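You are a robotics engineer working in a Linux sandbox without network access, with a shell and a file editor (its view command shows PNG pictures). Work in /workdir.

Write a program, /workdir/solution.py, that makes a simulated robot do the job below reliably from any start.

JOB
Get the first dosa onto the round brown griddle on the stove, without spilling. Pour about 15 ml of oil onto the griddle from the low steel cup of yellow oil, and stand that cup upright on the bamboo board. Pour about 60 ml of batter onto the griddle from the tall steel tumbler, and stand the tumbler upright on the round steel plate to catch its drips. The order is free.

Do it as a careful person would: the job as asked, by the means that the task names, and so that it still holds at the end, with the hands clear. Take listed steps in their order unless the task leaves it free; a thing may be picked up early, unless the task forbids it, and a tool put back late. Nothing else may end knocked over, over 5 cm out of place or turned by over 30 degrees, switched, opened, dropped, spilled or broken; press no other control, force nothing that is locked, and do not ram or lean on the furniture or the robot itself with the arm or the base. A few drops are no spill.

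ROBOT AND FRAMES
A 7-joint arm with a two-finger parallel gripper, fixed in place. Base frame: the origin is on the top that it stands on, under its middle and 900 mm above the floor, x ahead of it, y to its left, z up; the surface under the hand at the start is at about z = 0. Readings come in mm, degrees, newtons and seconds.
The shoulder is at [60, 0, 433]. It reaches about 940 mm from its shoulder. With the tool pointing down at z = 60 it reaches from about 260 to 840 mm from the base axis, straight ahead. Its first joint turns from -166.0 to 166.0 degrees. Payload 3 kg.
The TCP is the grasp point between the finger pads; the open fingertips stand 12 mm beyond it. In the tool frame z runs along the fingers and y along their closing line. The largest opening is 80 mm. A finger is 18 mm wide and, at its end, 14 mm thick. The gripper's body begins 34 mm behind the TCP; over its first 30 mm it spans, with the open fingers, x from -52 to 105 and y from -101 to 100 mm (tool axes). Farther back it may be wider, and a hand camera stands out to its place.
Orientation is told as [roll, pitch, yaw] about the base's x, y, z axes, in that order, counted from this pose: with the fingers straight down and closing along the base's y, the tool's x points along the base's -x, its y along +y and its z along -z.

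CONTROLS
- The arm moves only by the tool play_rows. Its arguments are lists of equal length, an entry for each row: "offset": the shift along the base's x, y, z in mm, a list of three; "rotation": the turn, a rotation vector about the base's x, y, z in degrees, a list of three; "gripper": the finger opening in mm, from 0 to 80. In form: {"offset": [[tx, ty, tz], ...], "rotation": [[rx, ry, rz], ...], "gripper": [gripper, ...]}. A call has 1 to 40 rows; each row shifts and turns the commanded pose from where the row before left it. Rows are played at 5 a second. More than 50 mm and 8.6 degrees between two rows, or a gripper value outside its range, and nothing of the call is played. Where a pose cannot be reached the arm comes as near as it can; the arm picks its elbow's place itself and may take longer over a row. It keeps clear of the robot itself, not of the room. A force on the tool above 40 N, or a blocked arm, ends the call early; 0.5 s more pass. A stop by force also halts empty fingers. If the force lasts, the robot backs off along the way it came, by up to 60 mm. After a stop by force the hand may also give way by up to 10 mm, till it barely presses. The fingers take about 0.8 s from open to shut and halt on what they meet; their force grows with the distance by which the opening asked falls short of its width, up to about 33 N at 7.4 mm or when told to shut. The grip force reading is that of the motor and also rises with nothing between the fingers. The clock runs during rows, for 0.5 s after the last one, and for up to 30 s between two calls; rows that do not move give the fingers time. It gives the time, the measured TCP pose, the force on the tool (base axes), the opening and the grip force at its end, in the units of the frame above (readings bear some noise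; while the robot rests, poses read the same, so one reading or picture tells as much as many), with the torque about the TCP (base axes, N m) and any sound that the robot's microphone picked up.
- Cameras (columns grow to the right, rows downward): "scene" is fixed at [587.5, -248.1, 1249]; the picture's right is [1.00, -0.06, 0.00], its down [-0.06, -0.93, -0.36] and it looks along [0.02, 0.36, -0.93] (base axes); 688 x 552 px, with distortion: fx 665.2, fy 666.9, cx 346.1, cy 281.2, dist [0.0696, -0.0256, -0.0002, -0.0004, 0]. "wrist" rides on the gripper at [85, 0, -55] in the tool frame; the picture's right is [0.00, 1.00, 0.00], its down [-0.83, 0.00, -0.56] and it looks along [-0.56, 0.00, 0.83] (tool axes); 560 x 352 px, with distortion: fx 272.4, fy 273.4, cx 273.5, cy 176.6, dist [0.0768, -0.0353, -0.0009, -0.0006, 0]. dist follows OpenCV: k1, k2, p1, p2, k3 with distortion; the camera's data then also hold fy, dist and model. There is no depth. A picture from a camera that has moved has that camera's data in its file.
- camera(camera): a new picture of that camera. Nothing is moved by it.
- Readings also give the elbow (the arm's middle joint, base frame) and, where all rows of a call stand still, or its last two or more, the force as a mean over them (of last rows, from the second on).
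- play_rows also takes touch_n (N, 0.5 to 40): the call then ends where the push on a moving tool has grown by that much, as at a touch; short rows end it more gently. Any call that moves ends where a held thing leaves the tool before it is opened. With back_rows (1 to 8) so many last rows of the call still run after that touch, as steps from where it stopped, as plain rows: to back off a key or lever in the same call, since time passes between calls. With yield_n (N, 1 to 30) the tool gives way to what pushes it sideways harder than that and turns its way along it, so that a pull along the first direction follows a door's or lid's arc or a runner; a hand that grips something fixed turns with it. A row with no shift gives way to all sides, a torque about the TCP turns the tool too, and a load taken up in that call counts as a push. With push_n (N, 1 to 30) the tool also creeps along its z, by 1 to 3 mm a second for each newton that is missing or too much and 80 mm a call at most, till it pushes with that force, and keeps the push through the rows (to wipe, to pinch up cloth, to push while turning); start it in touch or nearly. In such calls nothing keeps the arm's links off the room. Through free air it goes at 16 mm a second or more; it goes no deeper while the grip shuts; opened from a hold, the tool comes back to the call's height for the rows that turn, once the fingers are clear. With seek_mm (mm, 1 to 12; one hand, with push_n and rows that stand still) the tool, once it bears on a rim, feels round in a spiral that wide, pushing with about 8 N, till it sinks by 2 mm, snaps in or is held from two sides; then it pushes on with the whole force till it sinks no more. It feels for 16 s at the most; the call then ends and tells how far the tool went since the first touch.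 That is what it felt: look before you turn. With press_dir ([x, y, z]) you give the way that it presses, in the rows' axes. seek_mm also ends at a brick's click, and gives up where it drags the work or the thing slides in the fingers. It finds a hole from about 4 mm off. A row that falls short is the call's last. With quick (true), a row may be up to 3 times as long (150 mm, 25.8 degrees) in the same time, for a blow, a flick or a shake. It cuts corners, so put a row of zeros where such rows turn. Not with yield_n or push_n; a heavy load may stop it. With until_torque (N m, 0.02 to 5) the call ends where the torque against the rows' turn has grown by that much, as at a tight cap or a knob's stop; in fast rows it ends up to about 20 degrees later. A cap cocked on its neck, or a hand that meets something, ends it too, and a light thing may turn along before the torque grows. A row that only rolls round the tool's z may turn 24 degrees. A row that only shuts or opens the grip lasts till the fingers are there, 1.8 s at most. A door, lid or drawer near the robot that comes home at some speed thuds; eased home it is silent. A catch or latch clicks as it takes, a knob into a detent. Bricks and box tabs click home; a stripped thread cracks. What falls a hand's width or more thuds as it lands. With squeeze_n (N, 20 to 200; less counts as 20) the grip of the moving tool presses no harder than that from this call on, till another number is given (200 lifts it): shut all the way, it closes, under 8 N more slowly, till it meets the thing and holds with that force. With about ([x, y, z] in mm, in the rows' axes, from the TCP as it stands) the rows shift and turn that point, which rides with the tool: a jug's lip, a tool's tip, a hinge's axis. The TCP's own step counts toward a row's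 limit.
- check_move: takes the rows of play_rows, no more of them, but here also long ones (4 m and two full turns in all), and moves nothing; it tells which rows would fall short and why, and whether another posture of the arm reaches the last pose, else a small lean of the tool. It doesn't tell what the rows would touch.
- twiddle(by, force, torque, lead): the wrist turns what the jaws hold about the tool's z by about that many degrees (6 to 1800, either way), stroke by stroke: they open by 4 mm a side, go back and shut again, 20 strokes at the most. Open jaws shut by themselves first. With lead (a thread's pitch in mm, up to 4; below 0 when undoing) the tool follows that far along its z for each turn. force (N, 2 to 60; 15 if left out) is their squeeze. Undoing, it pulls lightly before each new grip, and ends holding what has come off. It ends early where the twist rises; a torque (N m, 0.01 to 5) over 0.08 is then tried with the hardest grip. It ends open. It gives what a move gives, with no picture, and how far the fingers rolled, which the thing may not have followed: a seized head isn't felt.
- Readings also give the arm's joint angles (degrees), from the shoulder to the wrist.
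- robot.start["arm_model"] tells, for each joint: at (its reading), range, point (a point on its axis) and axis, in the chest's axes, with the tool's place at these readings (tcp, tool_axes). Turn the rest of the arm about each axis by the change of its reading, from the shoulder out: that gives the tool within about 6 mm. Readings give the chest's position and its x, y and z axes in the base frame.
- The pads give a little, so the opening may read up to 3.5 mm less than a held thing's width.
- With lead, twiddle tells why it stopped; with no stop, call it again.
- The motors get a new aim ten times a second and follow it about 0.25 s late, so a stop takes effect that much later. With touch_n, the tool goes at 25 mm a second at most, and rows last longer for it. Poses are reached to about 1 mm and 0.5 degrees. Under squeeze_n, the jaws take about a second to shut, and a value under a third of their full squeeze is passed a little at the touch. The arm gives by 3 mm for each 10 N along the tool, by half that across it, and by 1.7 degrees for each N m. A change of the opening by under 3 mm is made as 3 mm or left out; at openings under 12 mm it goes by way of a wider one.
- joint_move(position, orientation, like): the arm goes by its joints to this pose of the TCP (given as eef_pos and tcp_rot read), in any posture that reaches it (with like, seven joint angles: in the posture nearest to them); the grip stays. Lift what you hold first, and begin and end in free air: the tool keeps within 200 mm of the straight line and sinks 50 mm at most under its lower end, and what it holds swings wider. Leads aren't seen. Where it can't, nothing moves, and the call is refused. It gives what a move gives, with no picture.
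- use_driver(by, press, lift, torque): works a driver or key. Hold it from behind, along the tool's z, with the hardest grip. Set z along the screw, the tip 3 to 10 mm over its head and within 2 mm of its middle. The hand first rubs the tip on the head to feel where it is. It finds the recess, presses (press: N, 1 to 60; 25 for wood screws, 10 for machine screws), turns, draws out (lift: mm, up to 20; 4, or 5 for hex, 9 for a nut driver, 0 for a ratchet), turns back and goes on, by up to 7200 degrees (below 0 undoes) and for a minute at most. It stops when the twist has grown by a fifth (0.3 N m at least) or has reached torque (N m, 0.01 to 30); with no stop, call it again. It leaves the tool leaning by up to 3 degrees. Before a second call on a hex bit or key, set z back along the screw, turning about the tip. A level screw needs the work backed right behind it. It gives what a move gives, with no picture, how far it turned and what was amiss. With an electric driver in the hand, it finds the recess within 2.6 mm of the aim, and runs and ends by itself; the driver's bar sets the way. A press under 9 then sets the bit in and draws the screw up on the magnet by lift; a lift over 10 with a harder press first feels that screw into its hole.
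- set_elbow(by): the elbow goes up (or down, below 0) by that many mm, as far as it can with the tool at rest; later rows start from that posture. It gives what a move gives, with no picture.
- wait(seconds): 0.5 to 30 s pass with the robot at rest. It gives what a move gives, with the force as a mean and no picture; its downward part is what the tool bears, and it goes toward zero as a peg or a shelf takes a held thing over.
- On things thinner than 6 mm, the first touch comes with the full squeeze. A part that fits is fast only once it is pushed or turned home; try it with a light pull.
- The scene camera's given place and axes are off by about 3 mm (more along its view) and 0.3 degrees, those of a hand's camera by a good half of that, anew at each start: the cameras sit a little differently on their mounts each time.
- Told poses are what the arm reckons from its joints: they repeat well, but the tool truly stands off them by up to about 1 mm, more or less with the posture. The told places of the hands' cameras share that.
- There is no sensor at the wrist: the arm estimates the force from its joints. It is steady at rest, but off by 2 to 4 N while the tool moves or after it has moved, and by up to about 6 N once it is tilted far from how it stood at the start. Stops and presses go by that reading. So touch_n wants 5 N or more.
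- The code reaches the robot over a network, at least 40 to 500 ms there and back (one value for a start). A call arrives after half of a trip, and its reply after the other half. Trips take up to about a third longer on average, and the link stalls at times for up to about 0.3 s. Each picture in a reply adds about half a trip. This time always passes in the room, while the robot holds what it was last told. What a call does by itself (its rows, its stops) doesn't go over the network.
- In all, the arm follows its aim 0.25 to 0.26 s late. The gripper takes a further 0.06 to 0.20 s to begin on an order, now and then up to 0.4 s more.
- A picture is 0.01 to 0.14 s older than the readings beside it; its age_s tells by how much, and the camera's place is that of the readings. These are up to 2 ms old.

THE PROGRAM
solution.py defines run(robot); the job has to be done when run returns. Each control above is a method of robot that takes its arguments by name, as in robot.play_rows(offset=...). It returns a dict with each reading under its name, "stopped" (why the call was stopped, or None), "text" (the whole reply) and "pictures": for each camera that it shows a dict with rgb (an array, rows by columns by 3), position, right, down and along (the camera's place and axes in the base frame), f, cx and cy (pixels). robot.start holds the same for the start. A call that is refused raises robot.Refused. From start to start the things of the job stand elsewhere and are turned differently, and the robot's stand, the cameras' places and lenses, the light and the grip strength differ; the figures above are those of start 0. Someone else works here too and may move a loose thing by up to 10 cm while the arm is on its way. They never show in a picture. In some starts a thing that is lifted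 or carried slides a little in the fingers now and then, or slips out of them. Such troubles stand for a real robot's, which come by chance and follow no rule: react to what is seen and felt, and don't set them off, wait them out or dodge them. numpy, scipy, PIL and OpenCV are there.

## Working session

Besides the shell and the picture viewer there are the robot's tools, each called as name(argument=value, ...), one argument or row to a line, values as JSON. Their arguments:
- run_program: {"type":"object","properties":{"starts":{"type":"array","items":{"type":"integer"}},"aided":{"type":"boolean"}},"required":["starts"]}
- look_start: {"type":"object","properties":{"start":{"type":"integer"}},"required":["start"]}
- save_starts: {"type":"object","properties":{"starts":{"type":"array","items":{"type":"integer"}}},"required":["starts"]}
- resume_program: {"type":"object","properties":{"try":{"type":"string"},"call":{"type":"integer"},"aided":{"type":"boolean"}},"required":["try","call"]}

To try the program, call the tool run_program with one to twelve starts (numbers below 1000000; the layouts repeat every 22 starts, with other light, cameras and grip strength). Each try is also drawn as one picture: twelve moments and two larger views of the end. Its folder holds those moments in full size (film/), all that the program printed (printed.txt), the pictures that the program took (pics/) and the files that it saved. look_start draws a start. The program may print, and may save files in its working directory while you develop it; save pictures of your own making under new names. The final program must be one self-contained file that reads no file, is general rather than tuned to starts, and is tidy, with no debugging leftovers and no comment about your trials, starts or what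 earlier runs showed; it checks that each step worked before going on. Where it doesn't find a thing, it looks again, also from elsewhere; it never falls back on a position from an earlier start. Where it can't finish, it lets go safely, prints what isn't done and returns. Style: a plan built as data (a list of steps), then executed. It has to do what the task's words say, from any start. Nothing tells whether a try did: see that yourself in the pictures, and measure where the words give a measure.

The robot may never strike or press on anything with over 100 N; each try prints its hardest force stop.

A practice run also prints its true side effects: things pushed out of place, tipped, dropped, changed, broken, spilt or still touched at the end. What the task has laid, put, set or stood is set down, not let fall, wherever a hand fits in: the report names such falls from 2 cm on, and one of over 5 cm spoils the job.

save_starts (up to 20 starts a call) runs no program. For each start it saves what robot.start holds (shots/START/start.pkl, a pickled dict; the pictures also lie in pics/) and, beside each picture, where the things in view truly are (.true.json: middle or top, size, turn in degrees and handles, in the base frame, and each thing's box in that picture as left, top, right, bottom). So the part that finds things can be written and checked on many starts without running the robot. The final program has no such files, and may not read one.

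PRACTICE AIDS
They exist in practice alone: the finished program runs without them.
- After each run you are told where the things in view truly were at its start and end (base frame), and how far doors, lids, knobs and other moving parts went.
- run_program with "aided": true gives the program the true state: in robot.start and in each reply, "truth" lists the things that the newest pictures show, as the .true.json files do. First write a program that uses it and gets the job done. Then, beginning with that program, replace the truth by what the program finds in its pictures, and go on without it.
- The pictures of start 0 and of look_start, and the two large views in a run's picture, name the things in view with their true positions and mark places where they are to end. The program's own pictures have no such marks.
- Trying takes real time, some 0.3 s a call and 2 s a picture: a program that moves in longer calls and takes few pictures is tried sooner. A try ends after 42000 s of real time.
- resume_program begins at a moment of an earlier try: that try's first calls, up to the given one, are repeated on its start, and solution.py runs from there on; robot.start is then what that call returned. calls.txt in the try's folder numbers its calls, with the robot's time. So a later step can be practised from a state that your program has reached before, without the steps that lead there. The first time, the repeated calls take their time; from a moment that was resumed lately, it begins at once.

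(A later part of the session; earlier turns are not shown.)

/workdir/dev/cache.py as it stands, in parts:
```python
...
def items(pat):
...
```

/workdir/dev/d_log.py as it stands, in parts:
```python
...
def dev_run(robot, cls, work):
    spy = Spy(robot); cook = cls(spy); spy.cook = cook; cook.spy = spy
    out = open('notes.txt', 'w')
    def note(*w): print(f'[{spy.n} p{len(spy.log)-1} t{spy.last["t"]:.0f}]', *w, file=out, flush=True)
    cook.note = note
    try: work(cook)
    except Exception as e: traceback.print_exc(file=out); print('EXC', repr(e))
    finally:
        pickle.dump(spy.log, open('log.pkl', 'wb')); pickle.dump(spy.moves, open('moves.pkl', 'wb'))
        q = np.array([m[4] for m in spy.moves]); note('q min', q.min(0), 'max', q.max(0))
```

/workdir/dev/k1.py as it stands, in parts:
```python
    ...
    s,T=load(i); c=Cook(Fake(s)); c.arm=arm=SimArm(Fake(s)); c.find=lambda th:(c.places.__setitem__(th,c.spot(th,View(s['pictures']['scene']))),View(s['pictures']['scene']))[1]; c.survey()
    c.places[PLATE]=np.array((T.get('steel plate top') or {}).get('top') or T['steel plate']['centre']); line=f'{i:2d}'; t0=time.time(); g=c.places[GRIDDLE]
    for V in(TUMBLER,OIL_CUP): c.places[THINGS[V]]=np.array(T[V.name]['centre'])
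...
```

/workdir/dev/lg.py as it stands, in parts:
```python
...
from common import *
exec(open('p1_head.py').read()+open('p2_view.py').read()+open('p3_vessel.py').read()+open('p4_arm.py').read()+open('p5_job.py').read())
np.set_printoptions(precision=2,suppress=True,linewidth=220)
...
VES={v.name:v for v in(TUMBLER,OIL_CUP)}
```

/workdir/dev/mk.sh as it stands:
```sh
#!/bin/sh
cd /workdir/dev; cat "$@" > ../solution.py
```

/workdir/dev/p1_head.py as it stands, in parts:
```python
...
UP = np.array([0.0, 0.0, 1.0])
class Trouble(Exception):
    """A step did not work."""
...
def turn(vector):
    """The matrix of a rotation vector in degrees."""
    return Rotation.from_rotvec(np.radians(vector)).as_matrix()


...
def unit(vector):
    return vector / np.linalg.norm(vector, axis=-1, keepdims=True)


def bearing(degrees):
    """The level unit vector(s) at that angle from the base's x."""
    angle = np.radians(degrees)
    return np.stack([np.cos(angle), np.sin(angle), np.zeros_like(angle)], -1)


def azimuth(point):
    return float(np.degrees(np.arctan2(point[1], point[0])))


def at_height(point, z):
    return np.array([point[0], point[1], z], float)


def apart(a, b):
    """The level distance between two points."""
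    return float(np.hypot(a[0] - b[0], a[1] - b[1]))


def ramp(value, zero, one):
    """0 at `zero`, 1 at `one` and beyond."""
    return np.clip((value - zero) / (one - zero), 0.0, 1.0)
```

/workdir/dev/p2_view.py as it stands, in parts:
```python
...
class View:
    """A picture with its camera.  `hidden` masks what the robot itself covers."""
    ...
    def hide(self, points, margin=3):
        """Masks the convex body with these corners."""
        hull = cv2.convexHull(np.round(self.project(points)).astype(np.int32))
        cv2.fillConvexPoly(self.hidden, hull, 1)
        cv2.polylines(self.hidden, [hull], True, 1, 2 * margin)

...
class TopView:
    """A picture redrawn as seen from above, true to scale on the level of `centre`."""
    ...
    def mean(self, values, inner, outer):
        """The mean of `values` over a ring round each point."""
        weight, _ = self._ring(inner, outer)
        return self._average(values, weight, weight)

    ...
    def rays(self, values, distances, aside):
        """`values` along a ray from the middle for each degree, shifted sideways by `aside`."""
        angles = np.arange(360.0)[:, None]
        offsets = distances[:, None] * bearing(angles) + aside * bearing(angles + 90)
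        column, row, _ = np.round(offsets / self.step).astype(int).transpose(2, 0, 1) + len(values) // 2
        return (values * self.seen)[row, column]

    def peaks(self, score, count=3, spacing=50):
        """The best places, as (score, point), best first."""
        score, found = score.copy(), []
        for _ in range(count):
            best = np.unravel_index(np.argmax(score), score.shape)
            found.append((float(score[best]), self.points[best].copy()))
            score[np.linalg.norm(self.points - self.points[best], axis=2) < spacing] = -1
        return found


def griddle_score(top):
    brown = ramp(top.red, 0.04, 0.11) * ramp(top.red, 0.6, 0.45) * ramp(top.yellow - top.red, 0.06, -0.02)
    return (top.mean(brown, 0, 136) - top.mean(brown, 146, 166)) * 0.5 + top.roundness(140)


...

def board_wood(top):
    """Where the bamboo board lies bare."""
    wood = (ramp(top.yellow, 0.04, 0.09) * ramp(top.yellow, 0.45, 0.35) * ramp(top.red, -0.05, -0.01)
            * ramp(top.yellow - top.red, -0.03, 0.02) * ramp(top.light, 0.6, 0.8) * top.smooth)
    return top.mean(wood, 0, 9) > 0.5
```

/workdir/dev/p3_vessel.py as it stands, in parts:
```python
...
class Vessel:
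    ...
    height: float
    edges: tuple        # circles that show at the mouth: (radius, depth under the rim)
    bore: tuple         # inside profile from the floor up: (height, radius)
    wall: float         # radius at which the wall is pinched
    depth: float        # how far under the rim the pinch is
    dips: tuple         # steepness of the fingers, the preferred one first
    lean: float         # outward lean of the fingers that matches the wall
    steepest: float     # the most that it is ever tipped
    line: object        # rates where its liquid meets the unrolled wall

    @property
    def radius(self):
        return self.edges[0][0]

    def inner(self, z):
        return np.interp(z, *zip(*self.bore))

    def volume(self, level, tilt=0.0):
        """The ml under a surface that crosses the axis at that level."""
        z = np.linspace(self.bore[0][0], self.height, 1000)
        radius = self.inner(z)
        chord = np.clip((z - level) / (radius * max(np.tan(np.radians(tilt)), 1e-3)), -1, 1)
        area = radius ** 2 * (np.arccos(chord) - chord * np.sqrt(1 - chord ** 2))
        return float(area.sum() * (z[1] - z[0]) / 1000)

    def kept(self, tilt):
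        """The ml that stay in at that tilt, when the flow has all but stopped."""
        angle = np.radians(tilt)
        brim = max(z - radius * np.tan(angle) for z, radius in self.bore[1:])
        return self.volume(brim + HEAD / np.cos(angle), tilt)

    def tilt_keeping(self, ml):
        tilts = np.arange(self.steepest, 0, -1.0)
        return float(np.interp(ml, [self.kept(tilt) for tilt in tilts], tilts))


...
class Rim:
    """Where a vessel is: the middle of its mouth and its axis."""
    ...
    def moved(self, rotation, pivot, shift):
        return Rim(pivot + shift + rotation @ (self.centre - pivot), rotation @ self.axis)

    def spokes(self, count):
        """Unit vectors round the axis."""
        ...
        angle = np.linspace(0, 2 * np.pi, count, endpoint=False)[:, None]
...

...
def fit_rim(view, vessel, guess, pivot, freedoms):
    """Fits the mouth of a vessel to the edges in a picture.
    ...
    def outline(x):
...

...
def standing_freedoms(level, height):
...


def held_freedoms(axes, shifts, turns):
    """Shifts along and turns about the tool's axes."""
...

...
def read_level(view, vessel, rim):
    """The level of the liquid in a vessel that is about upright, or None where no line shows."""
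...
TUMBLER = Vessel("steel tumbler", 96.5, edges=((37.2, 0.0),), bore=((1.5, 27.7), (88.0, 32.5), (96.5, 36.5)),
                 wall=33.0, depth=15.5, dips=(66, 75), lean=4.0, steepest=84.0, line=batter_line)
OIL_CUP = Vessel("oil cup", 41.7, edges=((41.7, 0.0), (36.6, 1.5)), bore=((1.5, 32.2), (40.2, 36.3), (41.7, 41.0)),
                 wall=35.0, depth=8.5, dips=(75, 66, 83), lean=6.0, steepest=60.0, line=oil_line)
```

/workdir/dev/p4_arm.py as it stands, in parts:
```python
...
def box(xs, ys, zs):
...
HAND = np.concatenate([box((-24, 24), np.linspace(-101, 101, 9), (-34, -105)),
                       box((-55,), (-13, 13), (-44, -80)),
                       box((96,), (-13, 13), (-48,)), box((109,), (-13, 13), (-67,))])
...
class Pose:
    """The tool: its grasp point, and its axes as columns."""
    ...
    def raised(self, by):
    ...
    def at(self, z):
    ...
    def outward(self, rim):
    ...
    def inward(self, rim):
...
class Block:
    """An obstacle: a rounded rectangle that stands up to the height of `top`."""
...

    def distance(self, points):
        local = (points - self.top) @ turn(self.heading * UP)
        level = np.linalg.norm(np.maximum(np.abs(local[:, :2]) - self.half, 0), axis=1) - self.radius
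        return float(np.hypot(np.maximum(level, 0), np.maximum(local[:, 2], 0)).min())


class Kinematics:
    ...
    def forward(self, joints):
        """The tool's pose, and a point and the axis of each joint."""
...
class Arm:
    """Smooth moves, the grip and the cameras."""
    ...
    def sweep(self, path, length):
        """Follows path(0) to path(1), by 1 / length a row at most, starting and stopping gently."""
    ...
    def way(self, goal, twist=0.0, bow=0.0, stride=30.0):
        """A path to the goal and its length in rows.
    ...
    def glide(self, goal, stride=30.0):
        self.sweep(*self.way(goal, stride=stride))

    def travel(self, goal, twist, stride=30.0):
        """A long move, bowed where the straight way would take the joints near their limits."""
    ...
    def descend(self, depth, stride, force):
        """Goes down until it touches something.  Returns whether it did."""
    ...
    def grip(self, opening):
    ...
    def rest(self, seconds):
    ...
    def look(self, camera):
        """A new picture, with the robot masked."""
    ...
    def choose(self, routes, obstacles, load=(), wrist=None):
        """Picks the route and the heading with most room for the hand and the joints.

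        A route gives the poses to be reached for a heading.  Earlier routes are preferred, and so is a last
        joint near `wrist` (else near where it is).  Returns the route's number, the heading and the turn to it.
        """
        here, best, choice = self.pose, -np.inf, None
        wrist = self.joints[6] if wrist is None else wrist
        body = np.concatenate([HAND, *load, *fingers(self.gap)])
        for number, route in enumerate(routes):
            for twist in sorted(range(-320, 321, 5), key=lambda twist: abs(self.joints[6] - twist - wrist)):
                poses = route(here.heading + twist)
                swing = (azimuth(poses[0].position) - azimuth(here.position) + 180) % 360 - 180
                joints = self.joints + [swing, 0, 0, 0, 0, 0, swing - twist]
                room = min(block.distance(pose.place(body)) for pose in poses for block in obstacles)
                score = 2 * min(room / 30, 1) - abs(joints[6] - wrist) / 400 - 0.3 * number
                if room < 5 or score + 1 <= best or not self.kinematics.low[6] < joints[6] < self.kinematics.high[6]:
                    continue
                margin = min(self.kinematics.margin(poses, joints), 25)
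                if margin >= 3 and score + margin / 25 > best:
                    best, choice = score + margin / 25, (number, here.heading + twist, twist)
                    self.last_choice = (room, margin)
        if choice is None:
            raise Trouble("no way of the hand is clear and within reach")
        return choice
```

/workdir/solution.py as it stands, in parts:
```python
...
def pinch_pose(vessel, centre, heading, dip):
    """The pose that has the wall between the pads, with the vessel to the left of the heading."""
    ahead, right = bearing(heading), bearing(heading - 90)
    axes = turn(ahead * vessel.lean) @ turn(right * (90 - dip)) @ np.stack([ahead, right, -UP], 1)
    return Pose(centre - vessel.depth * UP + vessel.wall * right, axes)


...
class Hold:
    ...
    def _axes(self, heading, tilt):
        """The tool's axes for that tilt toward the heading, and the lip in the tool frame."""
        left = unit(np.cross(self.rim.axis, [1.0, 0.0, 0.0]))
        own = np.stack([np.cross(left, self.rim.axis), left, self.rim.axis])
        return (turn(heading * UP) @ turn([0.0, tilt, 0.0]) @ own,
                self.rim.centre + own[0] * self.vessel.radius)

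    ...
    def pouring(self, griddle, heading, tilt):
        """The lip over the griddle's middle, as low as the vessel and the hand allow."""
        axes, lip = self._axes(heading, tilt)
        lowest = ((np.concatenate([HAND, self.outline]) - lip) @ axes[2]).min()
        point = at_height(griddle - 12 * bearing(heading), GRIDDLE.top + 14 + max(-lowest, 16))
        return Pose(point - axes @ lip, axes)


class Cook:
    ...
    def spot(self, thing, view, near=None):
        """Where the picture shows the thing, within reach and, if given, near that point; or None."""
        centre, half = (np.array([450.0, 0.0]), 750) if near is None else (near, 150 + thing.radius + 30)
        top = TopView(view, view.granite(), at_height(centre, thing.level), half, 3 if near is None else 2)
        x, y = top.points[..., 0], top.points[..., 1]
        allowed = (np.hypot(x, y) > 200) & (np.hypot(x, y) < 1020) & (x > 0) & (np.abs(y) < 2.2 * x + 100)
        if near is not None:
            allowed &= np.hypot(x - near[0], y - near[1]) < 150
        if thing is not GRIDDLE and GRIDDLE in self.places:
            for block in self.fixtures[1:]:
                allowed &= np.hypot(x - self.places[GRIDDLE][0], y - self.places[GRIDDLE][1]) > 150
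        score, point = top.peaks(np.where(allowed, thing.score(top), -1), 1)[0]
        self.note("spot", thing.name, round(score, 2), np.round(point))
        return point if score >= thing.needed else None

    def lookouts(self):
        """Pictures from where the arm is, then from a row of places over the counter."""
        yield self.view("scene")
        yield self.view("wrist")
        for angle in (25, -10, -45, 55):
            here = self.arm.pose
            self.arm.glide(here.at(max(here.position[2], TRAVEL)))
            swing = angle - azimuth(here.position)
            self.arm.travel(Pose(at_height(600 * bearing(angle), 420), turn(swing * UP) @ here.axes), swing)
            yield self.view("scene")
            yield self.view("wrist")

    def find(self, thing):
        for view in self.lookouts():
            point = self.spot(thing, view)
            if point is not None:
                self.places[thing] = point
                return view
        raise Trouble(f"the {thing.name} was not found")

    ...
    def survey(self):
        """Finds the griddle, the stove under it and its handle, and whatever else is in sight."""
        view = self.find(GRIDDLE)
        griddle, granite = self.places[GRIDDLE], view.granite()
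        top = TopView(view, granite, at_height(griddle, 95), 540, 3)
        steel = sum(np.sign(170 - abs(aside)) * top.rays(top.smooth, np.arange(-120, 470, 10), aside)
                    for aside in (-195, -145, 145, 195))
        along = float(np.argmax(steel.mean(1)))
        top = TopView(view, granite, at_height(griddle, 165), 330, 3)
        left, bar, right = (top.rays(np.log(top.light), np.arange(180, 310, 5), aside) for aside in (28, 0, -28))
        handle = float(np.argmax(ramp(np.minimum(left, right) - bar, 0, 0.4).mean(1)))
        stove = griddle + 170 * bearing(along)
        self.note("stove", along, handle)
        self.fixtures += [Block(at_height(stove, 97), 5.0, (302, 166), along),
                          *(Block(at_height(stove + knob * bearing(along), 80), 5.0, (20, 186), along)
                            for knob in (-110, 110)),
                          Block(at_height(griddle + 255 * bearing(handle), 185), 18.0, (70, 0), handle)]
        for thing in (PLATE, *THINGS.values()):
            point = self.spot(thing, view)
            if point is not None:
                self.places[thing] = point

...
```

```bash
cd /workdir/dev; python - <<'EOF'
s=open('p2_view.py').read()
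a=s.index('def board_wood')
s=s[:a]+'''def board_score(top):
    """Bare bamboo, far from the board's edges and easy to reach."""
    wood = (ramp(top.yellow, 0.04, 0.09) * ramp(top.yellow, 0.45, 0.35) * ramp(top.red, -0.05, -0.01)
            * ramp(top.yellow - top.red, -0.03, 0.02) * ramp(top.light, 0.6, 0.8) * top.smooth)
    wood = ramp(top.mean(wood, 0, 9), 0.4, 0.6)
    reach = np.linalg.norm(top.points[..., :2], axis=2)
    return top.mean(wood, 0, 140) - top.mean(1 - wood, 0, 60) - np.abs(reach - 480) / 3000


'''
a=s.index('    def peaks'); b=s.index('def griddle_score')
s=s[:a].rstrip()+'\n\n\n'+s[b:]
open('p2_view.py','w').write(s)

s=open('p3_vessel.py').read()
s=s.replace('''    line: object        # rates where its liquid meets the unrolled wall
''','''    line: object        # rates where its liquid meets the unrolled wall
    trust: float        # the weight of a level that is read, against what the tilt lets expect
''').replace('line=batter_line)','line=batter_line, trust=0.5)').replace('line=oil_line)','line=oil_line, trust=1.0)')
open('p3_vessel.py','w').write(s)

s=open('p4_arm.py').read()
s=s.replace('''    def distance(self, points):
        local = (points - self.top) @ turn(self.heading * UP)
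        level = np.linalg.norm(np.maximum(np.abs(local[:, :2]) - self.half, 0), axis=1) - self.radius
        return float(np.hypot(np.maximum(level, 0), np.maximum(local[:, 2], 0)).min())
''','''    def beside(self, points):
        """The level distance of each point from it."""
        local = (points - self.top) @ turn(self.heading * UP)
        return np.maximum(np.linalg.norm(np.maximum(np.abs(local[..., :2]) - self.half, 0), axis=-1) - self.radius, 0)

    def distance(self, points):
        return float(np.hypot(self.beside(points), np.maximum(points[:, 2] - self.top[2], 0)).min())
''')
s=s.replace('''        self.sweep(*self.way(goal, stride=stride))
''','''        path, length = self.way(goal, stride=stride)
        if length > 0.12:
            self.sweep(path, length)
''')
s=s.replace("self.last_choice = (room, margin)","self.last_choice = (room, margin)  # dev")
open('p4_arm.py','w').write(s)
EOF
cat > p5_job.py <<'EOF'


# ---------------------------------------------------------------- the job

@dataclass(frozen=True)
class Thing:
    """Something that is looked for."""
    name: str
    score: object       # rates each point of a top view
    level: float        # the height at which it shows
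    needed: float       # the least score that counts
    radius: float
    top: float
    floor: float = 0.0  # the height of a vessel's foot on it
    slack: float = 0.0  # how far from its best place a vessel may stand


GRIDDLE = Thing("griddle", griddle_score, level=140.0, needed=0.7, radius=142.0, top=143.0)
PLATE = Thing("steel plate", plate_score, level=20.0, needed=0.35, radius=124.0, top=22.0, floor=4.0, slack=45.0)
BOARD = Thing("bamboo board", board_score, level=18.0, needed=0.65, radius=140.0, top=18.0, floor=18.0, slack=120.0)
THINGS = {TUMBLER: Thing(TUMBLER.name, tumbler_score, level=96.5, needed=0.45, radius=38.0, top=98.0),
          OIL_CUP: Thing(OIL_CUP.name, oil_cup_score, level=25.0, needed=0.4, radius=42.0, top=45.0)}

TRAVEL = 285.0          # height of the grasp point on the way
OPEN = 26.0             # opening for a wall
PINCH = (2.0, 7.5)      # gap with a wall between the pads
POURING_WRIST = -80.0   # angle of the last joint from which the hand can tip far
DRAIN = 4.0             # seconds for which a tilt is held


def pinch_pose(vessel, centre, heading, dip):
    """The pose that has the wall between the pads, with the vessel to the left of the heading."""
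    ahead, right = bearing(heading), bearing(heading - 90)
    axes = turn(ahead * vessel.lean) @ turn(right * (90 - dip)) @ np.stack([ahead, right, -UP], 1)
    return Pose(centre - vessel.depth * UP + vessel.wall * right, axes)


@dataclass
class Hold:
    """A vessel in the fingers: its rim in the tool frame, and where its foot stood."""
    vessel: Vessel
    rim: Rim
    origin: np.ndarray

    def _axes(self, heading, tilt):
        """The tool's axes for that tilt toward the heading, and the lip in the tool frame."""
        left = unit(np.cross(self.rim.axis, [1.0, 0.0, 0.0]))
        own = np.stack([np.cross(left, self.rim.axis), left, self.rim.axis])
        return (turn(heading * UP) @ turn([0.0, tilt, 0.0]) @ own,
                self.rim.centre + own[0] * self.vessel.radius)

    def standing(self, foot, heading):
        axes, _ = self._axes(heading, 0.0)
        return Pose(foot + self.vessel.height * UP - axes @ self.rim.centre, axes)

    def pouring(self, griddle, heading, tilt):
        """The lip over the griddle's middle, as low as the vessel and the hand allow."""
        axes, lip = self._axes(heading, tilt)
        lowest = ((np.concatenate([HAND, self.vessel.outline(self.rim)]) - lip) @ axes[2]).min()
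        point = at_height(griddle - 12 * bearing(heading), GRIDDLE.top + 14 + max(-lowest, 16))
        return Pose(point - axes @ lip, axes)


@dataclass
class Content:
    """What is known of the liquid in a vessel."""
    vessel: Vessel
    full: float = 0.0       # ml before it was first tipped
    tilt: float = 0.0       # the most that it has been tipped
    readings: list = field(default_factory=list)    # ml, as read since it was last tipped

    @property
    def poured(self):
        if not self.tilt:
            return 0.0
        expected = self.vessel.kept(self.tilt)
        surplus = np.median(self.readings) - expected if self.readings else 0.0
        return self.full - expected - float(np.clip(self.vessel.trust * surplus, -6, 6))

    def tilt_to_pour(self, ml):
        """The tilt at which that much more runs out."""
        if not self.tilt:
            self.full = float(np.median(self.readings))
        return self.vessel.tilt_keeping((self.vessel.kept(self.tilt) if self.tilt else self.full) - ml)


class Cook:
    """The steps of the job.  Each goes on from whatever state the last one has left."""

    def __init__(self, robot):
        self.arm = Arm(robot)
        self.places = {}        # where each thing was last seen
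        self.stove = []
        self.hold = None
        self.contents = {vessel: Content(vessel) for vessel in THINGS}

    def note(self, *words): pass  # dev
    # -- looking

    def obstacles(self, but=None):
        column = Block(400 * UP, 130.0)
        return [column, *self.stove, *(Block(at_height(place, thing.top), thing.radius)
                                       for thing, place in self.places.items() if thing is not but)]

    def view(self, camera):
        view = self.arm.look(camera)
        if self.hold:
            view.hide(self.hold.vessel.outline(self.arm.pose.outward(self.hold.rim)), 4)
        return view

    def spot(self, thing, view, near=None):
        """Where the picture shows the thing, within reach and, if given, near that point; or None."""
        centre, half = (np.array([450.0, 0.0]), 750) if near is None else (near, 180 + thing.radius)
        top = TopView(view, view.granite(), at_height(centre, thing.level), half, 3 if near is None else 2)
        x, y = top.points[..., 0], top.points[..., 1]
        score, needed = thing.score(top), thing.needed
        allowed = (np.hypot(x, y) > 200) & (np.hypot(x, y) < 1020) & (x > 0) & (np.abs(y) < 2.2 * x + 100)
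        if near is not None:
            away = np.hypot(x - near[0], y - near[1])
            score, needed, allowed = score - away / 2000, 0.75 * needed, allowed & (away < 150)
        if self.stove and thing is not GRIDDLE:
            allowed &= self.stove[0].beside(top.points) > 0
        best = np.unravel_index(np.argmax(np.where(allowed, score, -1)), score.shape)
        self.note("spot", thing.name, round(score[best], 2), np.round(top.points[best]))  # dev
        return top.points[best].copy() if allowed[best] and score[best] >= needed else None

    def lookouts(self):
        """Pictures from where the arm is, then from a row of places over the counter."""
        yield self.view("scene")
        yield self.view("wrist")
        for angle in (25, -10, -45, 55):
            self.rise()
            here = self.arm.pose
            swing = angle - azimuth(here.position)
            self.arm.travel(Pose(at_height(600 * bearing(angle), 420), turn(swing * UP) @ here.axes), swing)
            yield self.view("scene")
            yield self.view("wrist")

    def find(self, thing):
        """Looks round until the thing is seen.  Returns the picture that shows it."""
        for view in self.lookouts():
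            point = self.spot(thing, view)
            if point is not None:
                self.places[thing] = point
                return view
        raise Trouble(f"the {thing.name} was not found")

    def watch(self):
        """Sees how the vessel sits in the fingers now and, if it is upright, how much is in it."""
        hold, vessel = self.hold, self.hold.vessel
        if self.arm.gap < PINCH[0]:
            raise Trouble(f"the {vessel.name} has left the fingers")
        view, pose = self.arm.look("wrist"), self.arm.pose
        rim, quality = fit_rim(view, vessel, pose.outward(hold.rim), pose.position,
                               held_freedoms(pose.axes, (1.0, 0.3, 1.0), (0.5, 2.0, 0.5)))
        for slide in (0, -14, 14, -28, 28):
            if slide and quality > 0.68:
                break
            guess = pose.outward(hold.rim).moved(turn(slide * pose.axes[:, 1]), pose.position, 0)
            other, better = fit_rim(view, vessel, guess, pose.position,
                                    held_freedoms(pose.axes, (4.0, 1.0, 4.0), (1.5, 6.0, 1.5)))
            if better > quality + 0.1:
                rim, quality = other, better
        if quality < 0.45:
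            raise Trouble(f"the {vessel.name} is not made out in the fingers")
        hold.rim = pose.inward(rim)
        level = read_level(view, vessel, rim) if rim.tilt < 12 else None
        if level is not None:
            self.contents[vessel].readings.append(vessel.volume(level))
        self.note("held", self.arm.gap, hold.rim.centre, np.degrees(hold.rim.axis[:2]), f"q {quality:.2f} tilt {rim.tilt:.1f}", level and f"level {level:.1f} ml {vessel.volume(level):.1f}")  # dev
        return rim

    # -- moving

    def rise(self):
        self.arm.glide(self.arm.pose.at(max(self.arm.pose.position[2], TRAVEL)), stride=20)

    def go_over(self, place, routes, obstacles, wrist=None):
        """Travels to over a place, with the heading that suits one of the routes best.

        A route gives the poses that have to be reached for a place and a heading.  Returns route and heading.
        """
        def from_above(route):
            return lambda heading: [(poses := route(place, heading))[0].at(TRAVEL), *poses]
        load = [self.hold.vessel.outline(self.hold.rim)] if self.hold else []
        number, heading, twist = self.arm.choose([from_above(route) for route in routes], obstacles, load, wrist)
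        self.note("go", number, round(heading), twist, np.array(self.arm.last_choice))  # dev
        self.arm.travel(routes[number](place, heading)[0].at(TRAVEL), twist, 30 if self.hold else 45)
        return routes[number], heading

    def hover(self, thing, routes, wrist=None):
        """Goes over the thing until the hand's camera shows that it is still there."""
        for _ in range(5):
            self.rise()
            if self.hold:
                self.watch()
            if thing not in self.places:
                self.find(thing)
            place = self.places[thing]
            route, heading = self.go_over(place, routes, self.obstacles(thing), wrist)
            if self.still_there(thing, place):
                return route, heading
        raise Trouble(f"the {thing.name} is not seen from near")

    def still_there(self, thing, place):
        seen = self.spot(thing, self.view("wrist"), place)
        if seen is None:
            del self.places[thing]
            return False
        self.places[thing] = seen
        return apart(seen, place) < 25

    def tip(self, heading, tilt, pace):
        """Tips the vessel over the griddle, from its present tilt, by `pace` degrees a row at most."""
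        axis = self.arm.pose.outward(self.hold.rim).axis
        start = float(np.degrees(np.arctan2(axis @ bearing(heading), axis[2])))

        def path(share):
            return self.hold.pouring(self.places[GRIDDLE], heading, start + share * (tilt - start))
        self.arm.glide(path(0), stride=15)
        self.arm.sweep(path, abs(tilt - start) / pace)

    # -- taking and leaving

    def approach(self, vessel):
        """Brings the open fingers just over the vessel's wall.  Returns its rim and the pose that pinches it."""
        arm, thing = self.arm, THINGS[vessel]
        routes = [lambda place, heading, dip=dip, floor=0.0:
                  [pinch_pose(vessel, at_height(place, floor + vessel.height), heading, dip)] for dip in vessel.dips]
        for _ in range(4):
            self.rise()
            arm.opening = OPEN
            route, heading = self.hover(thing, routes, POURING_WRIST)
            on_plate = PLATE in self.places and apart(self.places[PLATE], self.places[thing]) < PLATE.radius - 30
            floors = (PLATE.floor,) if on_plate else (0.0, BOARD.floor)
            floor = floors[0]
            for _ in range(3):
                aim = at_height(self.places[thing], floor + vessel.height)
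                arm.glide(route(aim, heading, floor=floor)[0].raised(vessel.depth + 35))
                view = arm.look("wrist")
                rim, quality = fit_rim(view, vessel, Rim(aim), aim, standing_freedoms(5, 5))
                self.note("rim", rim.centre, round(quality, 2))  # dev
                floor = min(floors, key=lambda floor: abs(floor + vessel.height - rim.centre[2]))
                error = floor + vessel.height - rim.centre[2]
                if quality < 0.45 or abs(error) > 12:
                    break
                centre = self.places[thing] = rim.centre + view.axes[2] * error / view.axes[2, 2]
                if np.linalg.norm(centre - aim) < 5:
                    return Rim(centre), route(centre, heading, floor=floor)[0]
        raise Trouble(f"the {vessel.name} is not made out from near")

    def take(self, vessel):
        """Pinches the vessel by its wall and lifts it, unless it is in the fingers already."""
        if self.hold:
            return
        arm = self.arm
        rim, pinch = self.approach(vessel)
        arm.glide(pinch.raised(vessel.depth + 20))
        if arm.descend(arm.pose.position[2] - pinch.position[2], 5, 8):
            raise Trouble(f"the fingers met something on their way round the wall of the {vessel.name}")
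        arm.grip(0)
        pose, expected = arm.pose, pinch.inward(rim)
        seen, quality = fit_rim(arm.look("wrist"), vessel, pose.outward(expected), pose.position,
                                held_freedoms(pose.axes, (4.0, 3.0, 4.0), (1.0, 1.0, 1.0)))
        error = expected.centre - pose.inward(seen).centre
        self.note("pinch", arm.gap, pose.position - pinch.position, error, f"q {quality:.2f} tilt {seen.tilt:.1f}")  # dev
        if not PINCH[0] < arm.gap < PINCH[1] or quality < 0.45 or np.linalg.norm(error) > 10:
            raise Trouble(f"the fingers did not get the wall of the {vessel.name}")
        arm.eye_shift += error
        self.hold = Hold(vessel, Rim(expected.centre, pose.inward(seen).axis), rim.centre - vessel.height * UP)
        del self.places[THINGS[vessel]]
        self.watch()
        arm.glide(pose.raised(15), stride=6)
        self.watch()

    def set_down(self, foot, heading):
        """Lowers the vessel until it is felt to stand, lets go and rises.  Returns its rim."""
        arm, vessel = self.arm, self.hold.vessel
        down = self.hold.standing(foot, heading)
        arm.glide(down.raised(10), stride=12)
        for _ in range(4):
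            touched = arm.descend(arm.pose.position[2] - down.position[2] + 10, 1.5, 6)
            self.note("down", touched, arm.pose.position - down.position, arm.state["force"])  # dev
            if not touched or arm.pose.position[2] - down.position[2] < 4:
                break
        if not touched or abs(arm.pose.position[2] - down.position[2]) > 6 or arm.gap < PINCH[0]:
            raise Trouble(f"the {vessel.name} did not come to stand at the height of its place")
        arm.grip(OPEN)
        self.hold = None
        self.places[THINGS[vessel]] = foot
        arm.glide(arm.pose.raised(vessel.depth + 35), stride=12)
        expected = Rim(foot + vessel.height * UP)
        rim, quality = fit_rim(arm.look("wrist"), vessel, expected, foot, standing_freedoms(4, 2))
        self.note("stood", rim.centre - expected.centre, round(quality, 2))  # dev
        self.rise()
        if quality < 0.45 or abs(rim.centre[2] - expected.centre[2]) > 6:
            raise Trouble(f"the {vessel.name} is not seen standing upright")
        return rim

    def recover(self):
        """After trouble: takes stock of what is in the fingers, rights it and rises."""
        arm = self.arm
        arm.rest(0.5)
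        if self.hold:
            rim = arm.pose.outward(self.hold.rim)
            if arm.gap < PINCH[0]:
                self.places[THINGS[self.hold.vessel]] = rim.centre
                self.hold = None
            elif rim.tilt > 10 and apart(rim.centre, self.places.get(GRIDDLE, np.zeros(2))) < GRIDDLE.radius:
                self.tip(azimuth(rim.axis), 0, pace=4)
        elif arm.gap > PINCH[0]:
            arm.grip(OPEN)
        self.rise()

    def let_go(self):
        """Stands what is still held where it was taken from."""
        if self.hold:
            foot = self.hold.origin
            self.rise()
            _, heading = self.go_over(foot, [lambda place, heading: [self.hold.standing(place, heading)]],
                                      self.obstacles())
            self.set_down(foot, heading)

    # -- steps

    def survey(self):
        """Finds the griddle, the stove under it and its handle, and whatever else is in sight."""
        view = self.find(GRIDDLE)
        griddle, granite = self.places[GRIDDLE], view.granite()
        top = TopView(view, granite, at_height(griddle, 95), 540, 3)
        steel = sum(np.sign(170 - abs(aside)) * top.rays(top.smooth, np.arange(-120, 470, 10), aside)
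                    for aside in (-195, -145, 145, 195))
        along = float(np.argmax(steel.mean(1)))
        top = TopView(view, granite, at_height(griddle, 165), 330, 3)
        left, bar, right = (top.rays(np.log(top.light), np.arange(180, 310, 5), aside) for aside in (28, 0, -28))
        handle = float(np.argmax(ramp(np.minimum(left, right) - bar, 0, 0.4).mean(1)))
        middle = griddle + 170 * bearing(along)
        self.note("stove", along, handle)  # dev
        self.stove = [Block(at_height(middle, 97), 5.0, (302, 166), along),
                      *(Block(at_height(middle + knob * bearing(along), 80), 5.0, (20, 186), along)
                        for knob in (-110, 110)),
                      Block(at_height(griddle + 255 * bearing(handle), 185), 18.0, (70, 0), handle)]
        for thing in (PLATE, BOARD, *THINGS.values()):
            point = self.spot(thing, view)
            if point is not None:
                self.places[thing] = point

    def gauge(self, heading):
        """Reads the level over the griddle, from several poses if need be."""
        content = self.contents[self.hold.vessel]
        for tilt, lift in ((0, 0), (6, 30), (-6, 30), (0, 60)):
            self.arm.glide(self.hold.pouring(self.places[GRIDDLE], heading, tilt).raised(lift), stride=15)
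            self.arm.rest(1.5)
            self.watch()
            if len(content.readings) >= 2:
                return
        if not content.readings:
            raise Trouble(f"the level in the {content.vessel.name} does not show")

    def pour(self, vessel, wanted):
        """Pours most of the amount, measures what has run out, and makes up the rest."""
        content = self.contents[vessel]
        self.take(vessel)

        def route(place, heading):
            return [self.hold.pouring(place, heading, tilt) for tilt in (0, 15, 45, vessel.steepest)]
        _, heading = self.hover(GRIDDLE, [route])
        for _ in range(5):
            self.gauge(heading)
            missing = wanted - content.poured
            self.note("POURED", vessel.name, f"{content.poured:.1f} full {content.full:.1f} tilt {content.tilt:.1f} kept {vessel.kept(content.tilt):.1f}", np.array(content.readings))  # dev
            if missing < 0.08 * wanted:
                return
            tilt = content.tilt_to_pour(missing if content.tilt else 0.7 * missing)
            self.tip(heading, tilt - 15, pace=4)
            self.watch()
            content.tilt, content.readings = max(content.tilt, tilt), []
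            self.tip(heading, tilt, pace=1.5)
            self.arm.rest(DRAIN)
            self.watch()
            self.tip(heading, 0, pace=4)
        raise Trouble(f"only about {content.poured:.0f} ml ran out")

    def stand(self, vessel, thing):
        """Stands the vessel on the thing and checks that it is there."""
        self.take(vessel)

        def route(place, heading):
            return [self.hold.standing(at_height(place, thing.floor), heading)]
        _, heading = self.hover(thing, [route])
        place = self.places[thing]
        self.watch()
        self.arm.glide(route(place, heading)[0].raised(50), stride=20)
        seen = self.spot(thing, self.view("wrist"), place)
        if seen is not None and apart(seen, place) > 0.7 * thing.slack:
            raise Trouble(f"the {thing.name} is no longer where it was")
        self.watch()
        rim = self.set_down(at_height(place, thing.floor), heading)
        for camera in ("wrist", "scene"):
            view = self.view(camera)
            view.hide(vessel.outline(rim))
            seen = self.spot(thing, view, place)
            if seen is not None and apart(seen, rim.centre) < thing.slack:
                return
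        raise Trouble(f"the {vessel.name} is not seen well on the {thing.name}")


# ---------------------------------------------------------------- the plan

PLAN = [
    ("find the griddle", Cook.survey, ()),
    ("pour 60 ml of batter onto the griddle", Cook.pour, (TUMBLER, 60.0)),
    ("stand the tumbler on the steel plate", Cook.stand, (TUMBLER, PLATE)),
    ("pour 15 ml of oil onto the griddle", Cook.pour, (OIL_CUP, 15.0)),
    ("stand the oil cup on the bamboo board", Cook.stand, (OIL_CUP, BOARD)),
]
ATTEMPTS = 5


def succeeds(robot, action, *arguments):
    try:
        action(*arguments)
    except (Trouble, robot.Refused) as trouble:
        print(f"Trouble: {trouble}")
        return False
    return True


def execute(robot, cook, plan):
    for number, (_, step, arguments) in enumerate(plan):
        for _ in range(ATTEMPTS):
            if succeeds(robot, step, cook, *arguments):
                break
            succeeds(robot, cook.recover)
        else:
            succeeds(robot, cook.let_go)
            print("Not done:", "; ".join(words for words, _, _ in plan[number:]))
            return
    print("Done.")


def run(robot):
    execute(robot, Cook(robot), PLAN)
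EOF
python - <<'EOF'
s=open('/workdir/dev/p3_vessel.py').read()
s=s.replace('''    def volume(self, level''','''    def outline(self, rim):
        """Points round it, with its mouth at that rim."""
        ring = rim.centre + rim.spokes(16) * (self.radius + 1)
        return np.concatenate([ring, ring - rim.axis * self.height])

    def volume(self, level''',1)
open('/workdir/dev/p3_vessel.py','w').write(s)
s=open('/workdir/dev/d_log.py').read()
s=s.replace("    cook.note = note\n","    cook.note = note\n    import builtins\n    globals()['print'] = lambda *w, **k: (builtins.print(*w, **k), k or builtins.print('>>', *w, file=out, flush=True))\n")
open('/workdir/dev/d_log.py','w').write(s)
EOF
cat > d3.py <<'EOF'
def work(c):
    execute(c.spy, c, PLAN)
    print(*(f'{k.poured:.1f}/{k.full:.0f}' for k in c.contents.values()))
def run(robot): dev_run(robot, Cook, work)
EOF
cat > t4.py <<'EOF'
from lg import *
class Fake:
    def __init__(s,start): s.start=start
for i in list(range(0,59)):
    s,T=load(i); c=Cook(Fake(s)); v=View(s['pictures']['scene']); out=[]
    c.note=lambda *w: out.append(w)
    ball = np.concatenate([80 * np.eye(3), -80 * np.eye(3), box(*[(-48, 48)] * 3)]); a=c.arm
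    v.hide(a.pose.place(HAND)); ch=[np.zeros(3), *a.kinematics.forward(a.joints)[1], a.pose.place(-150 * UP)]
    for n,f in zip(ch,ch[1:]): v.hide(np.concatenate([n+ball,f+ball]))
    c.find=lambda th:(c.places.__setitem__(th,c.spot(th,v)),v)[1]; c.survey()
    R=turn(45*UP) if i%22==17 else np.eye(3)
    sc={w[1]:(w[2],w[3]) for w in out if w[0]=='spot'}
    tp=np.array((T.get('steel plate top') or {}).get('top') or T['steel plate']['centre'])
    print(i,'b',sc['bamboo board'][0],np.round((R@sc['bamboo board'][1])[:2]),'| p',sc['steel plate'][0],round(apart(sc['steel plate'][1],tp)),'|',*[f"{sc[n][0]} {apart(sc[n][1],T[n]['centre']):.0f}" for n in VES],end=' ;\n' if i%2 else '   ;  ')
EOF
python t4.py
```

```text
0 b 1.0 [375. 300.] | p 1.24 3 | 1.06 1 1.0 0   ;  1 b 1.0 [384. 288.] | p 1.34 13 | 1.09 12 1.0 9 ;
2 b 1.0 [369. 288.] | p 1.21 4 | 1.15 5 0.99 7   ;  3 b 1.0 [369. 300.] | p 1.23 7 | 0.64 4 0.96 8 ;
4 b 1.0 [372. 303.] | p 1.31 13 | 1.08 7 0.97 9   ;  5 b 1.0 [372. 297.] | p 1.07 4 | 1.19 5 0.97 1 ;
6 b 1.0 [369. 303.] | p 1.1 2 | 1.03 3 0.99 5   ;  7 b 0.39 [378. 375.] | p 1.37 9 | 1.11 8 0.96 9 ;
8 b 1.0 [372. 297.] | p 1.15 2 | 0.88 4 1.0 2   ;  9 b 1.0 [375. 300.] | p 1.19 12 | 0.92 5 0.99 6 ;
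10 b 0.87 [378. 300.] | p 0.42 847 | 1.15 4 1.0 7   ;  11 b 0.78 [417. 315.] | p 1.11 7 | 1.09 7 0.99 8 ;
12 b 1.0 [375. 300.] | p 1.11 16 | 0.54 11 0.98 10   ;  13 b 1.0 [372. 303.] | p 1.21 9 | 1.24 5 1.0 7 ;
14 b 1.0 [375. 288.] | p 1.25 4 | 1.21 5 1.0 0   ;  15 b 1.0 [375. 300.] | p 1.6 4 | 0.81 2 0.98 5 ;
16 b 1.0 [369. 291.] | p 0.93 10 | 0.83 8 0.99 6   ;  17 b 1.0 [367. 308.] | p 1.16 5 | 1.2 8 1.0 9 ;
18 b 1.0 [363. 300.] | p 1.2 5 | 1.31 6 1.0 5   ;  19 b 1.0 [381. 291.] | p 1.19 13 | 1.1 11 1.0 12 ;
20 b 1.0 [378. 297.] | p 1.38 16 | 1.02 11 0.94 12   ;  21 b 1.0 [372. 303.] | p 1.19 2 | 0.91 1 0.94 2 ;
22 b 1.0 [369. 306.] | p 1.13 6 | 1.28 4 0.97 7   ;  23 b 1.0 [372. 297.] | p 1.38 2 | 1.25 4 0.96 4 ;
24 b 1.0 [369. 294.] | p 1.1 8 | 0.96 9 1.0 8   ;  25 b 1.0 [369. 300.] | p 1.27 4 | 1.06 2 0.96 2 ;
26 b 1.0 [372. 297.] | p 1.14 2 | 0.79 6 1.0 4   ;  27 b 1.0 [375. 291.] | p 1.35 8 | 1.04 3 0.98 2 ;
28 b 1.0 [375. 300.] | p 1.57 7 | 1.12 3 0.99 6   ;  29 b 1.0 [378. 294.] | p 1.12 10 | 1.19 6 1.0 6 ;
30 b 1.0 [372. 300.] | p 1.21 1 | 0.96 1 0.99 4   ;  31 b 1.0 [351. 327.] | p 1.29 6 | 1.01 7 1.0 9 ;
32 b 0.34 [138. 378.] | p 1.42 14 | 1.07 11 0.99 14   ;  33 b 1.0 [378. 297.] | p 1.14 4 | 1.22 4 1.0 3 ;
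34 b 1.0 [378. 294.] | p 1.38 4 | 0.81 4 0.97 6   ;  35 b 1.0 [375. 297.] | p 1.15 6 | 1.21 1 1.0 1 ;
36 b 1.0 [372. 300.] | p 1.18 1 | 1.22 2 1.0 3   ;  37 b 0.65 [402. 336.] | p 1.18 11 | 1.07 10 1.0 11 ;
38 b 1.0 [372. 300.] | p 1.36 3 | 1.24 5 0.95 4   ;  39 b 1.0 [380. 295.] | p 1.13 10 | 1.02 7 1.0 3 ;
40 b 1.0 [381. 291.] | p 1.31 8 | 1.18 3 1.0 4   ;  41 b 1.0 [378. 294.] | p 1.33 4 | 1.23 2 1.0 1 ;
42 b 1.0 [372. 294.] | p 1.37 2 | 1.02 4 1.0 5   ;  43 b 1.0 [372. 300.] | p 1.24 9 | 1.14 7 1.0 9 ;
44 b 1.0 [375. 300.] | p 0.96 8 | 1.23 4 0.99 7   ;  45 b 1.0 [372. 297.] | p 1.21 2 | 1.08 4 1.0 4 ;
46 b 1.0 [375. 297.] | p 1.05 7 | 1.12 5 1.0 4   ;  47 b 1.0 [381. 291.] | p 1.26 7 | 0.89 1 1.0 1 ;
48 b 1.0 [378. 297.] | p 1.47 8 | 1.24 2 0.91 4   ;  49 b 1.0 [381. 291.] | p 1.06 13 | 1.26 9 0.98 11 ;
50 b 1.0 [375. 294.] | p 1.22 4 | 1.24 0 1.0 4   ;  51 b 1.0 [369. 294.] | p 1.28 5 | 1.16 7 0.99 10 ;
52 b 1.0 [366. 300.] | p 1.17 8 | 0.86 9 0.95 11   ;  53 b 1.0 [375. 300.] | p 1.24 7 | 0.97 7 1.0 7 ;
54 b 1.0 [363. 297.] | p 1.17 3 | 1.12 5 0.99 4   ;  55 b 0.8 [420. 264.] | p 1.3 3 | 1.11 8 1.0 9 ;
56 b 1.0 [366. 306.] | p 1.05 10 | 0.94 4 0.99 9   ;  57 b 1.0 [384. 288.] | p 1.23 10 | 0.86 5 0.9 7 ;
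58 b 1.0 [372. 300.] | p 1.29 12 | 1.02 7 0.96 7   ;  
```

```bash
cd /workdir/dev; sed -i 's/level=20.0, needed=0.35/level=20.0, needed=0.6/' p5_job.py; ./mk.sh p1_head.py p2_view.py p3_vessel.py p4_arm.py p5_job.py d_log.py d3.py; python -c "import ast;ast.parse(open('../solution.py').read())"
```

```text
(no output)
```

run_program(
  starts=[13,2,3,5],
  aided=true,
)

```text
start 13: the program ran to its end; ended at 263 s after 122 calls; force stops 0; side effects: none; picture: runs/015_start13/film.png
truly, at the start (base frame, mm): oil cup middle [842.0, 51.0, 22.0], turned 12.0 degrees; tawa griddle middle [874.0, 277.0, 154.0], turned -38.0 degrees; bamboo board top [290.0, 280.0, 18.0], turned 0.0 degrees; steel tumbler middle [674.0, -114.0, 49.0], turned 108.0 degrees; steel plate top [372.0, -61.0, 4.0], turned 90.0 degrees
truly, at the end (base frame, mm): oil cup middle [296.0, 300.0, 40.0], turned -41.0 degrees; tawa griddle middle [874.0, 277.0, 154.0], turned -38.0 degrees; bamboo board top [290.0, 280.0, 18.0], turned 0.0 degrees; steel tumbler middle [374.0, -62.0, 53.0], turned 17.0 degrees; bamboo board middle [290.0, 280.0, 9.0], turned 0.0 degrees; salt tin lid middle [130.0, 535.0, 56.0], turned 0.0 degrees; red check tea towel middle [359.0, 545.0, 3.0], its own corners [[461.0, 469.0, 1.0], [462.0, 475.0, 3.0], [454.0, 473.0, 4.0], [452.0, 471.0, 7.0]], 26% lying open; salt tin middle [130.0, 535.0, 25.0], turned 0.0 degrees; teaspoon middle [205.0, 540.0, 7.0], turned 85.0 degrees; steel ladle middle [571.0, 268.0, 16.0], turned 88.0 degrees; dial middle [30.0, 570.0, 48.0], turned to 0.0 degrees (shut 0.0, open 355.0); water jug middle [-90.0, 296.0, 73.0], turned -166.0 degrees; kitchen timer middle [30.0, 570.0, 17.0],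 turned 0.0 degrees; money plant middle [578.0, 539.0, 113.0], turned 0.0 degrees
truly, parts that move: left stove knob turns from 0 (shut) to 165 (open) degrees: 0 at the start, 0 to 0 on the way, 0 at the end; top right drawer unit drawer slides from 0 (shut) to 475 (open) mm: 0 at the start, 0 to 0 on the way, 0 at the end; second right drawer unit drawer slides from 0 (shut) to 475 (open) mm: 0 at the start, 0 to 0 on the way, 0 at the end; right stove knob turns from 0 (shut) to 165 (open) degrees: 0 at the start, 0 to 0 on the way, 0 at the end; dial turns from 0 (shut) to 355 (open) degrees: 0 at the start, 0 to 0 on the way, 0 at the end
Done.
62.0/104 21.4/57

start 2: the program ran to its end; ended at 55 s after 30 calls; force stops 1, the hardest at 46 N; side effects: steel tumbler is still touched; picture: runs/015_start2/film.png
truly, at the start (base frame, mm): oil cup middle [817.0, 25.0, 22.0], turned -160.0 degrees; tawa griddle middle [874.0, 277.0, 154.0], turned -38.0 degrees; steel tumbler middle [743.0, -94.0, 49.0], turned 87.0 degrees; steel plate top [335.0, -39.0, 4.0], turned -102.0 degrees; bamboo board middle [290.0, 280.0, 9.0], turned 0.0 degrees; steel plate middle [335.0, -39.0, 11.0], turned -102.0 degrees
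truly, at the end (base frame, mm): oil cup middle [817.0, 25.0, 22.0], turned -160.0 degrees; tawa griddle middle [874.0, 277.0, 154.0], turned -38.0 degrees; bamboo board top [290.0, 280.0, 18.0], turned 0.0 degrees; steel tumbler middle [727.0, -115.0, 55.0], turned 94.0 degrees; left stove knob middle [860.0, 154.0, 58.0], turned to 0.0 degrees (shut 0.0, open 165.0); steel plate middle [335.0, -39.0, 11.0], turned -102.0 degrees; steel ladle middle [571.0, 268.0, 16.0], turned 88.0 degrees
truly, parts that move: left stove knob turns from 0 (shut) to 165 (open) degrees: 0 at the start, 0 to 0 on the way, 0 at the end; top right drawer unit drawer slides from 0 (shut) to 475 (open) mm: 0 at the start, 0 to 0 on the way, 0 at the end
Trouble: the arm fell short of its aim
Trouble: the arm fell short of its aim
Trouble: the steel tumbler is not made out in the fingers
Trouble: the steel tumbler is not made out in the fingers
Trouble: the steel tumbler is not made out in the fingers
Trouble: the steel tumbler is not made out in the fingers
Trouble: the arm was stopped: stopped in row 27: the force on the tool passed its limit at 46 N (the readings are from after the stop); the commanded pose is now the measured one
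Not done: pour 60 ml of batter onto the griddle; stand the tumbler on the steel plate; pour 15 ml of oil onto the griddle; stand the oil cup on the bamboo board
0.0/0 0.0/0

start 3: the program ran to its end; ended at 231 s after 113 calls; force stops 0; side effects: none; picture: runs/015_start3/film.png
truly, at the start (base frame, mm): oil cup middle [824.0, -108.0, 22.0], turned 32.0 degrees; tawa griddle middle [874.0, 277.0, 154.0], turned -38.0 degrees; bamboo board top [290.0, 280.0, 18.0], turned 0.0 degrees; steel tumbler middle [773.0, 15.0, 49.0], turned -39.0 degrees; steel plate top [380.0, -10.0, 4.0], turned 0.0 degrees
truly, at the end (base frame, mm): oil cup middle [367.0, 301.0, 40.0], turned 48.0 degrees; tawa griddle middle [874.0, 277.0, 154.0], turned -38.0 degrees; bamboo board top [290.0, 280.0, 18.0], turned 0.0 degrees; steel tumbler middle [380.0, -12.0, 53.0], turned -144.0 degrees; bamboo board middle [290.0, 280.0, 9.0], turned 0.0 degrees; steel ladle middle [571.0, 268.0, 16.0], turned 88.0 degrees; red check tea towel middle [359.0, 545.0, 3.0], its own corners [[461.0, 469.0, 1.0], [462.0, 475.0, 3.0], [454.0, 473.0, 4.0], [452.0, 471.0, 7.0]], 26% lying open; salt tin lid middle [130.0, 535.0, 56.0], turned 0.0 degrees; teaspoon middle [205.0, 540.0, 7.0], turned 85.0 degrees; salt tin middle [130.0, 535.0, 25.0], turned 0.0 degrees; money plant middle [578.0, 539.0, 113.0], turned 0.0 degrees; steel plate middle [380.0, -10.0, 11.0], turned 0.0 degrees; glass saucer middle [585.0, 542.0, 8.0], turned 0.0 degrees
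truly, parts that move: left stove knob turns from 0 (shut) to 165 (open) degrees: 0 at the start, 0 to 0 on the way, 0 at the end; right stove knob turns from 0 (shut) to 165 (open) degrees: 0 at the start, 0 to 0 on the way, 0 at the end; top right drawer unit drawer slides from 0 (shut) to 475 (open) mm: 0 at the start, 0 to 0 on the way, 0 at the end; second right drawer unit drawer slides from 0 (shut) to 475 (open) mm: 0 at the start, 0 to 0 on the way, 0 at the end; dial turns from 0 (shut) to 355 (open) degrees: 0 at the start, 0 to 0 on the way, 0 at the end
Done.
58.8/120 15.9/48

start 5: the program ran to its end; ended at 248 s after 113 calls; force stops 0; side effects: none; picture: runs/015_start5/film.png
truly, at the start (base frame, mm): oil cup middle [601.0, 54.0, 22.0], turned -5.0 degrees; tawa griddle middle [874.0, 277.0, 154.0], turned -38.0 degrees; bamboo board top [290.0, 280.0, 18.0], turned 0.0 degrees; steel tumbler middle [696.0, -112.0, 49.0], turned -172.0 degrees; steel plate top [380.0, -10.0, 4.0], turned 0.0 degrees; bamboo board middle [290.0, 280.0, 9.0], turned 0.0 degrees; steel ladle middle [571.0, 268.0, 16.0], turned 88.0 degrees
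truly, at the end (base frame, mm): oil cup middle [371.0, 297.0, 40.0], turned -1.0 degrees; tawa griddle middle [874.0, 277.0, 154.0], turned -38.0 degrees; bamboo board top [290.0, 280.0, 18.0], turned 0.0 degrees; steel tumbler middle [381.0, -9.0, 53.0], turned 89.0 degrees; bamboo board middle [290.0, 280.0, 9.0], turned 0.0 degrees; steel ladle middle [571.0, 268.0, 16.0], turned 88.0 degrees; red check tea towel middle [359.0, 545.0, 3.0], its own corners [[461.0, 469.0, 1.0], [462.0, 475.0, 3.0], [454.0, 473.0, 4.0], [452.0, 471.0, 7.0]], 26% lying open; salt tin lid middle [130.0, 535.0, 56.0], turned 0.0 degrees; teaspoon middle [205.0, 540.0, 7.0], turned 85.0 degrees; salt tin middle [130.0, 535.0, 25.0], turned 0.0 degrees; money plant middle [578.0, 539.0, 113.0], turned 0.0 degrees; steel plate middle [380.0, -10.0, 11.0], turned 0.0 degrees; glass saucer middle [585.0, 542.0, 8.0], turned 0.0 degrees
truly, parts that move: left stove knob turns from 0 (shut) to 165 (open) degrees: 0 at the start, 0 to 0 on the way, 0 at the end; top right drawer unit drawer slides from 0 (shut) to 475 (open) mm: 0 at the start, 0 to 0 on the way, 0 at the end; second right drawer unit drawer slides from 0 (shut) to 475 (open) mm: 0 at the start, 0 to 0 on the way, 0 at the end; right stove knob turns from 0 (shut) to 165 (open) degrees: 0 at the start, 0 to 0 on the way, 0 at the end; dial turns from 0 (shut) to 355 (open) degrees: 0 at the start, 0 to 0 on the way, 0 at the end
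Done.
59.5/110 15.7/48
```

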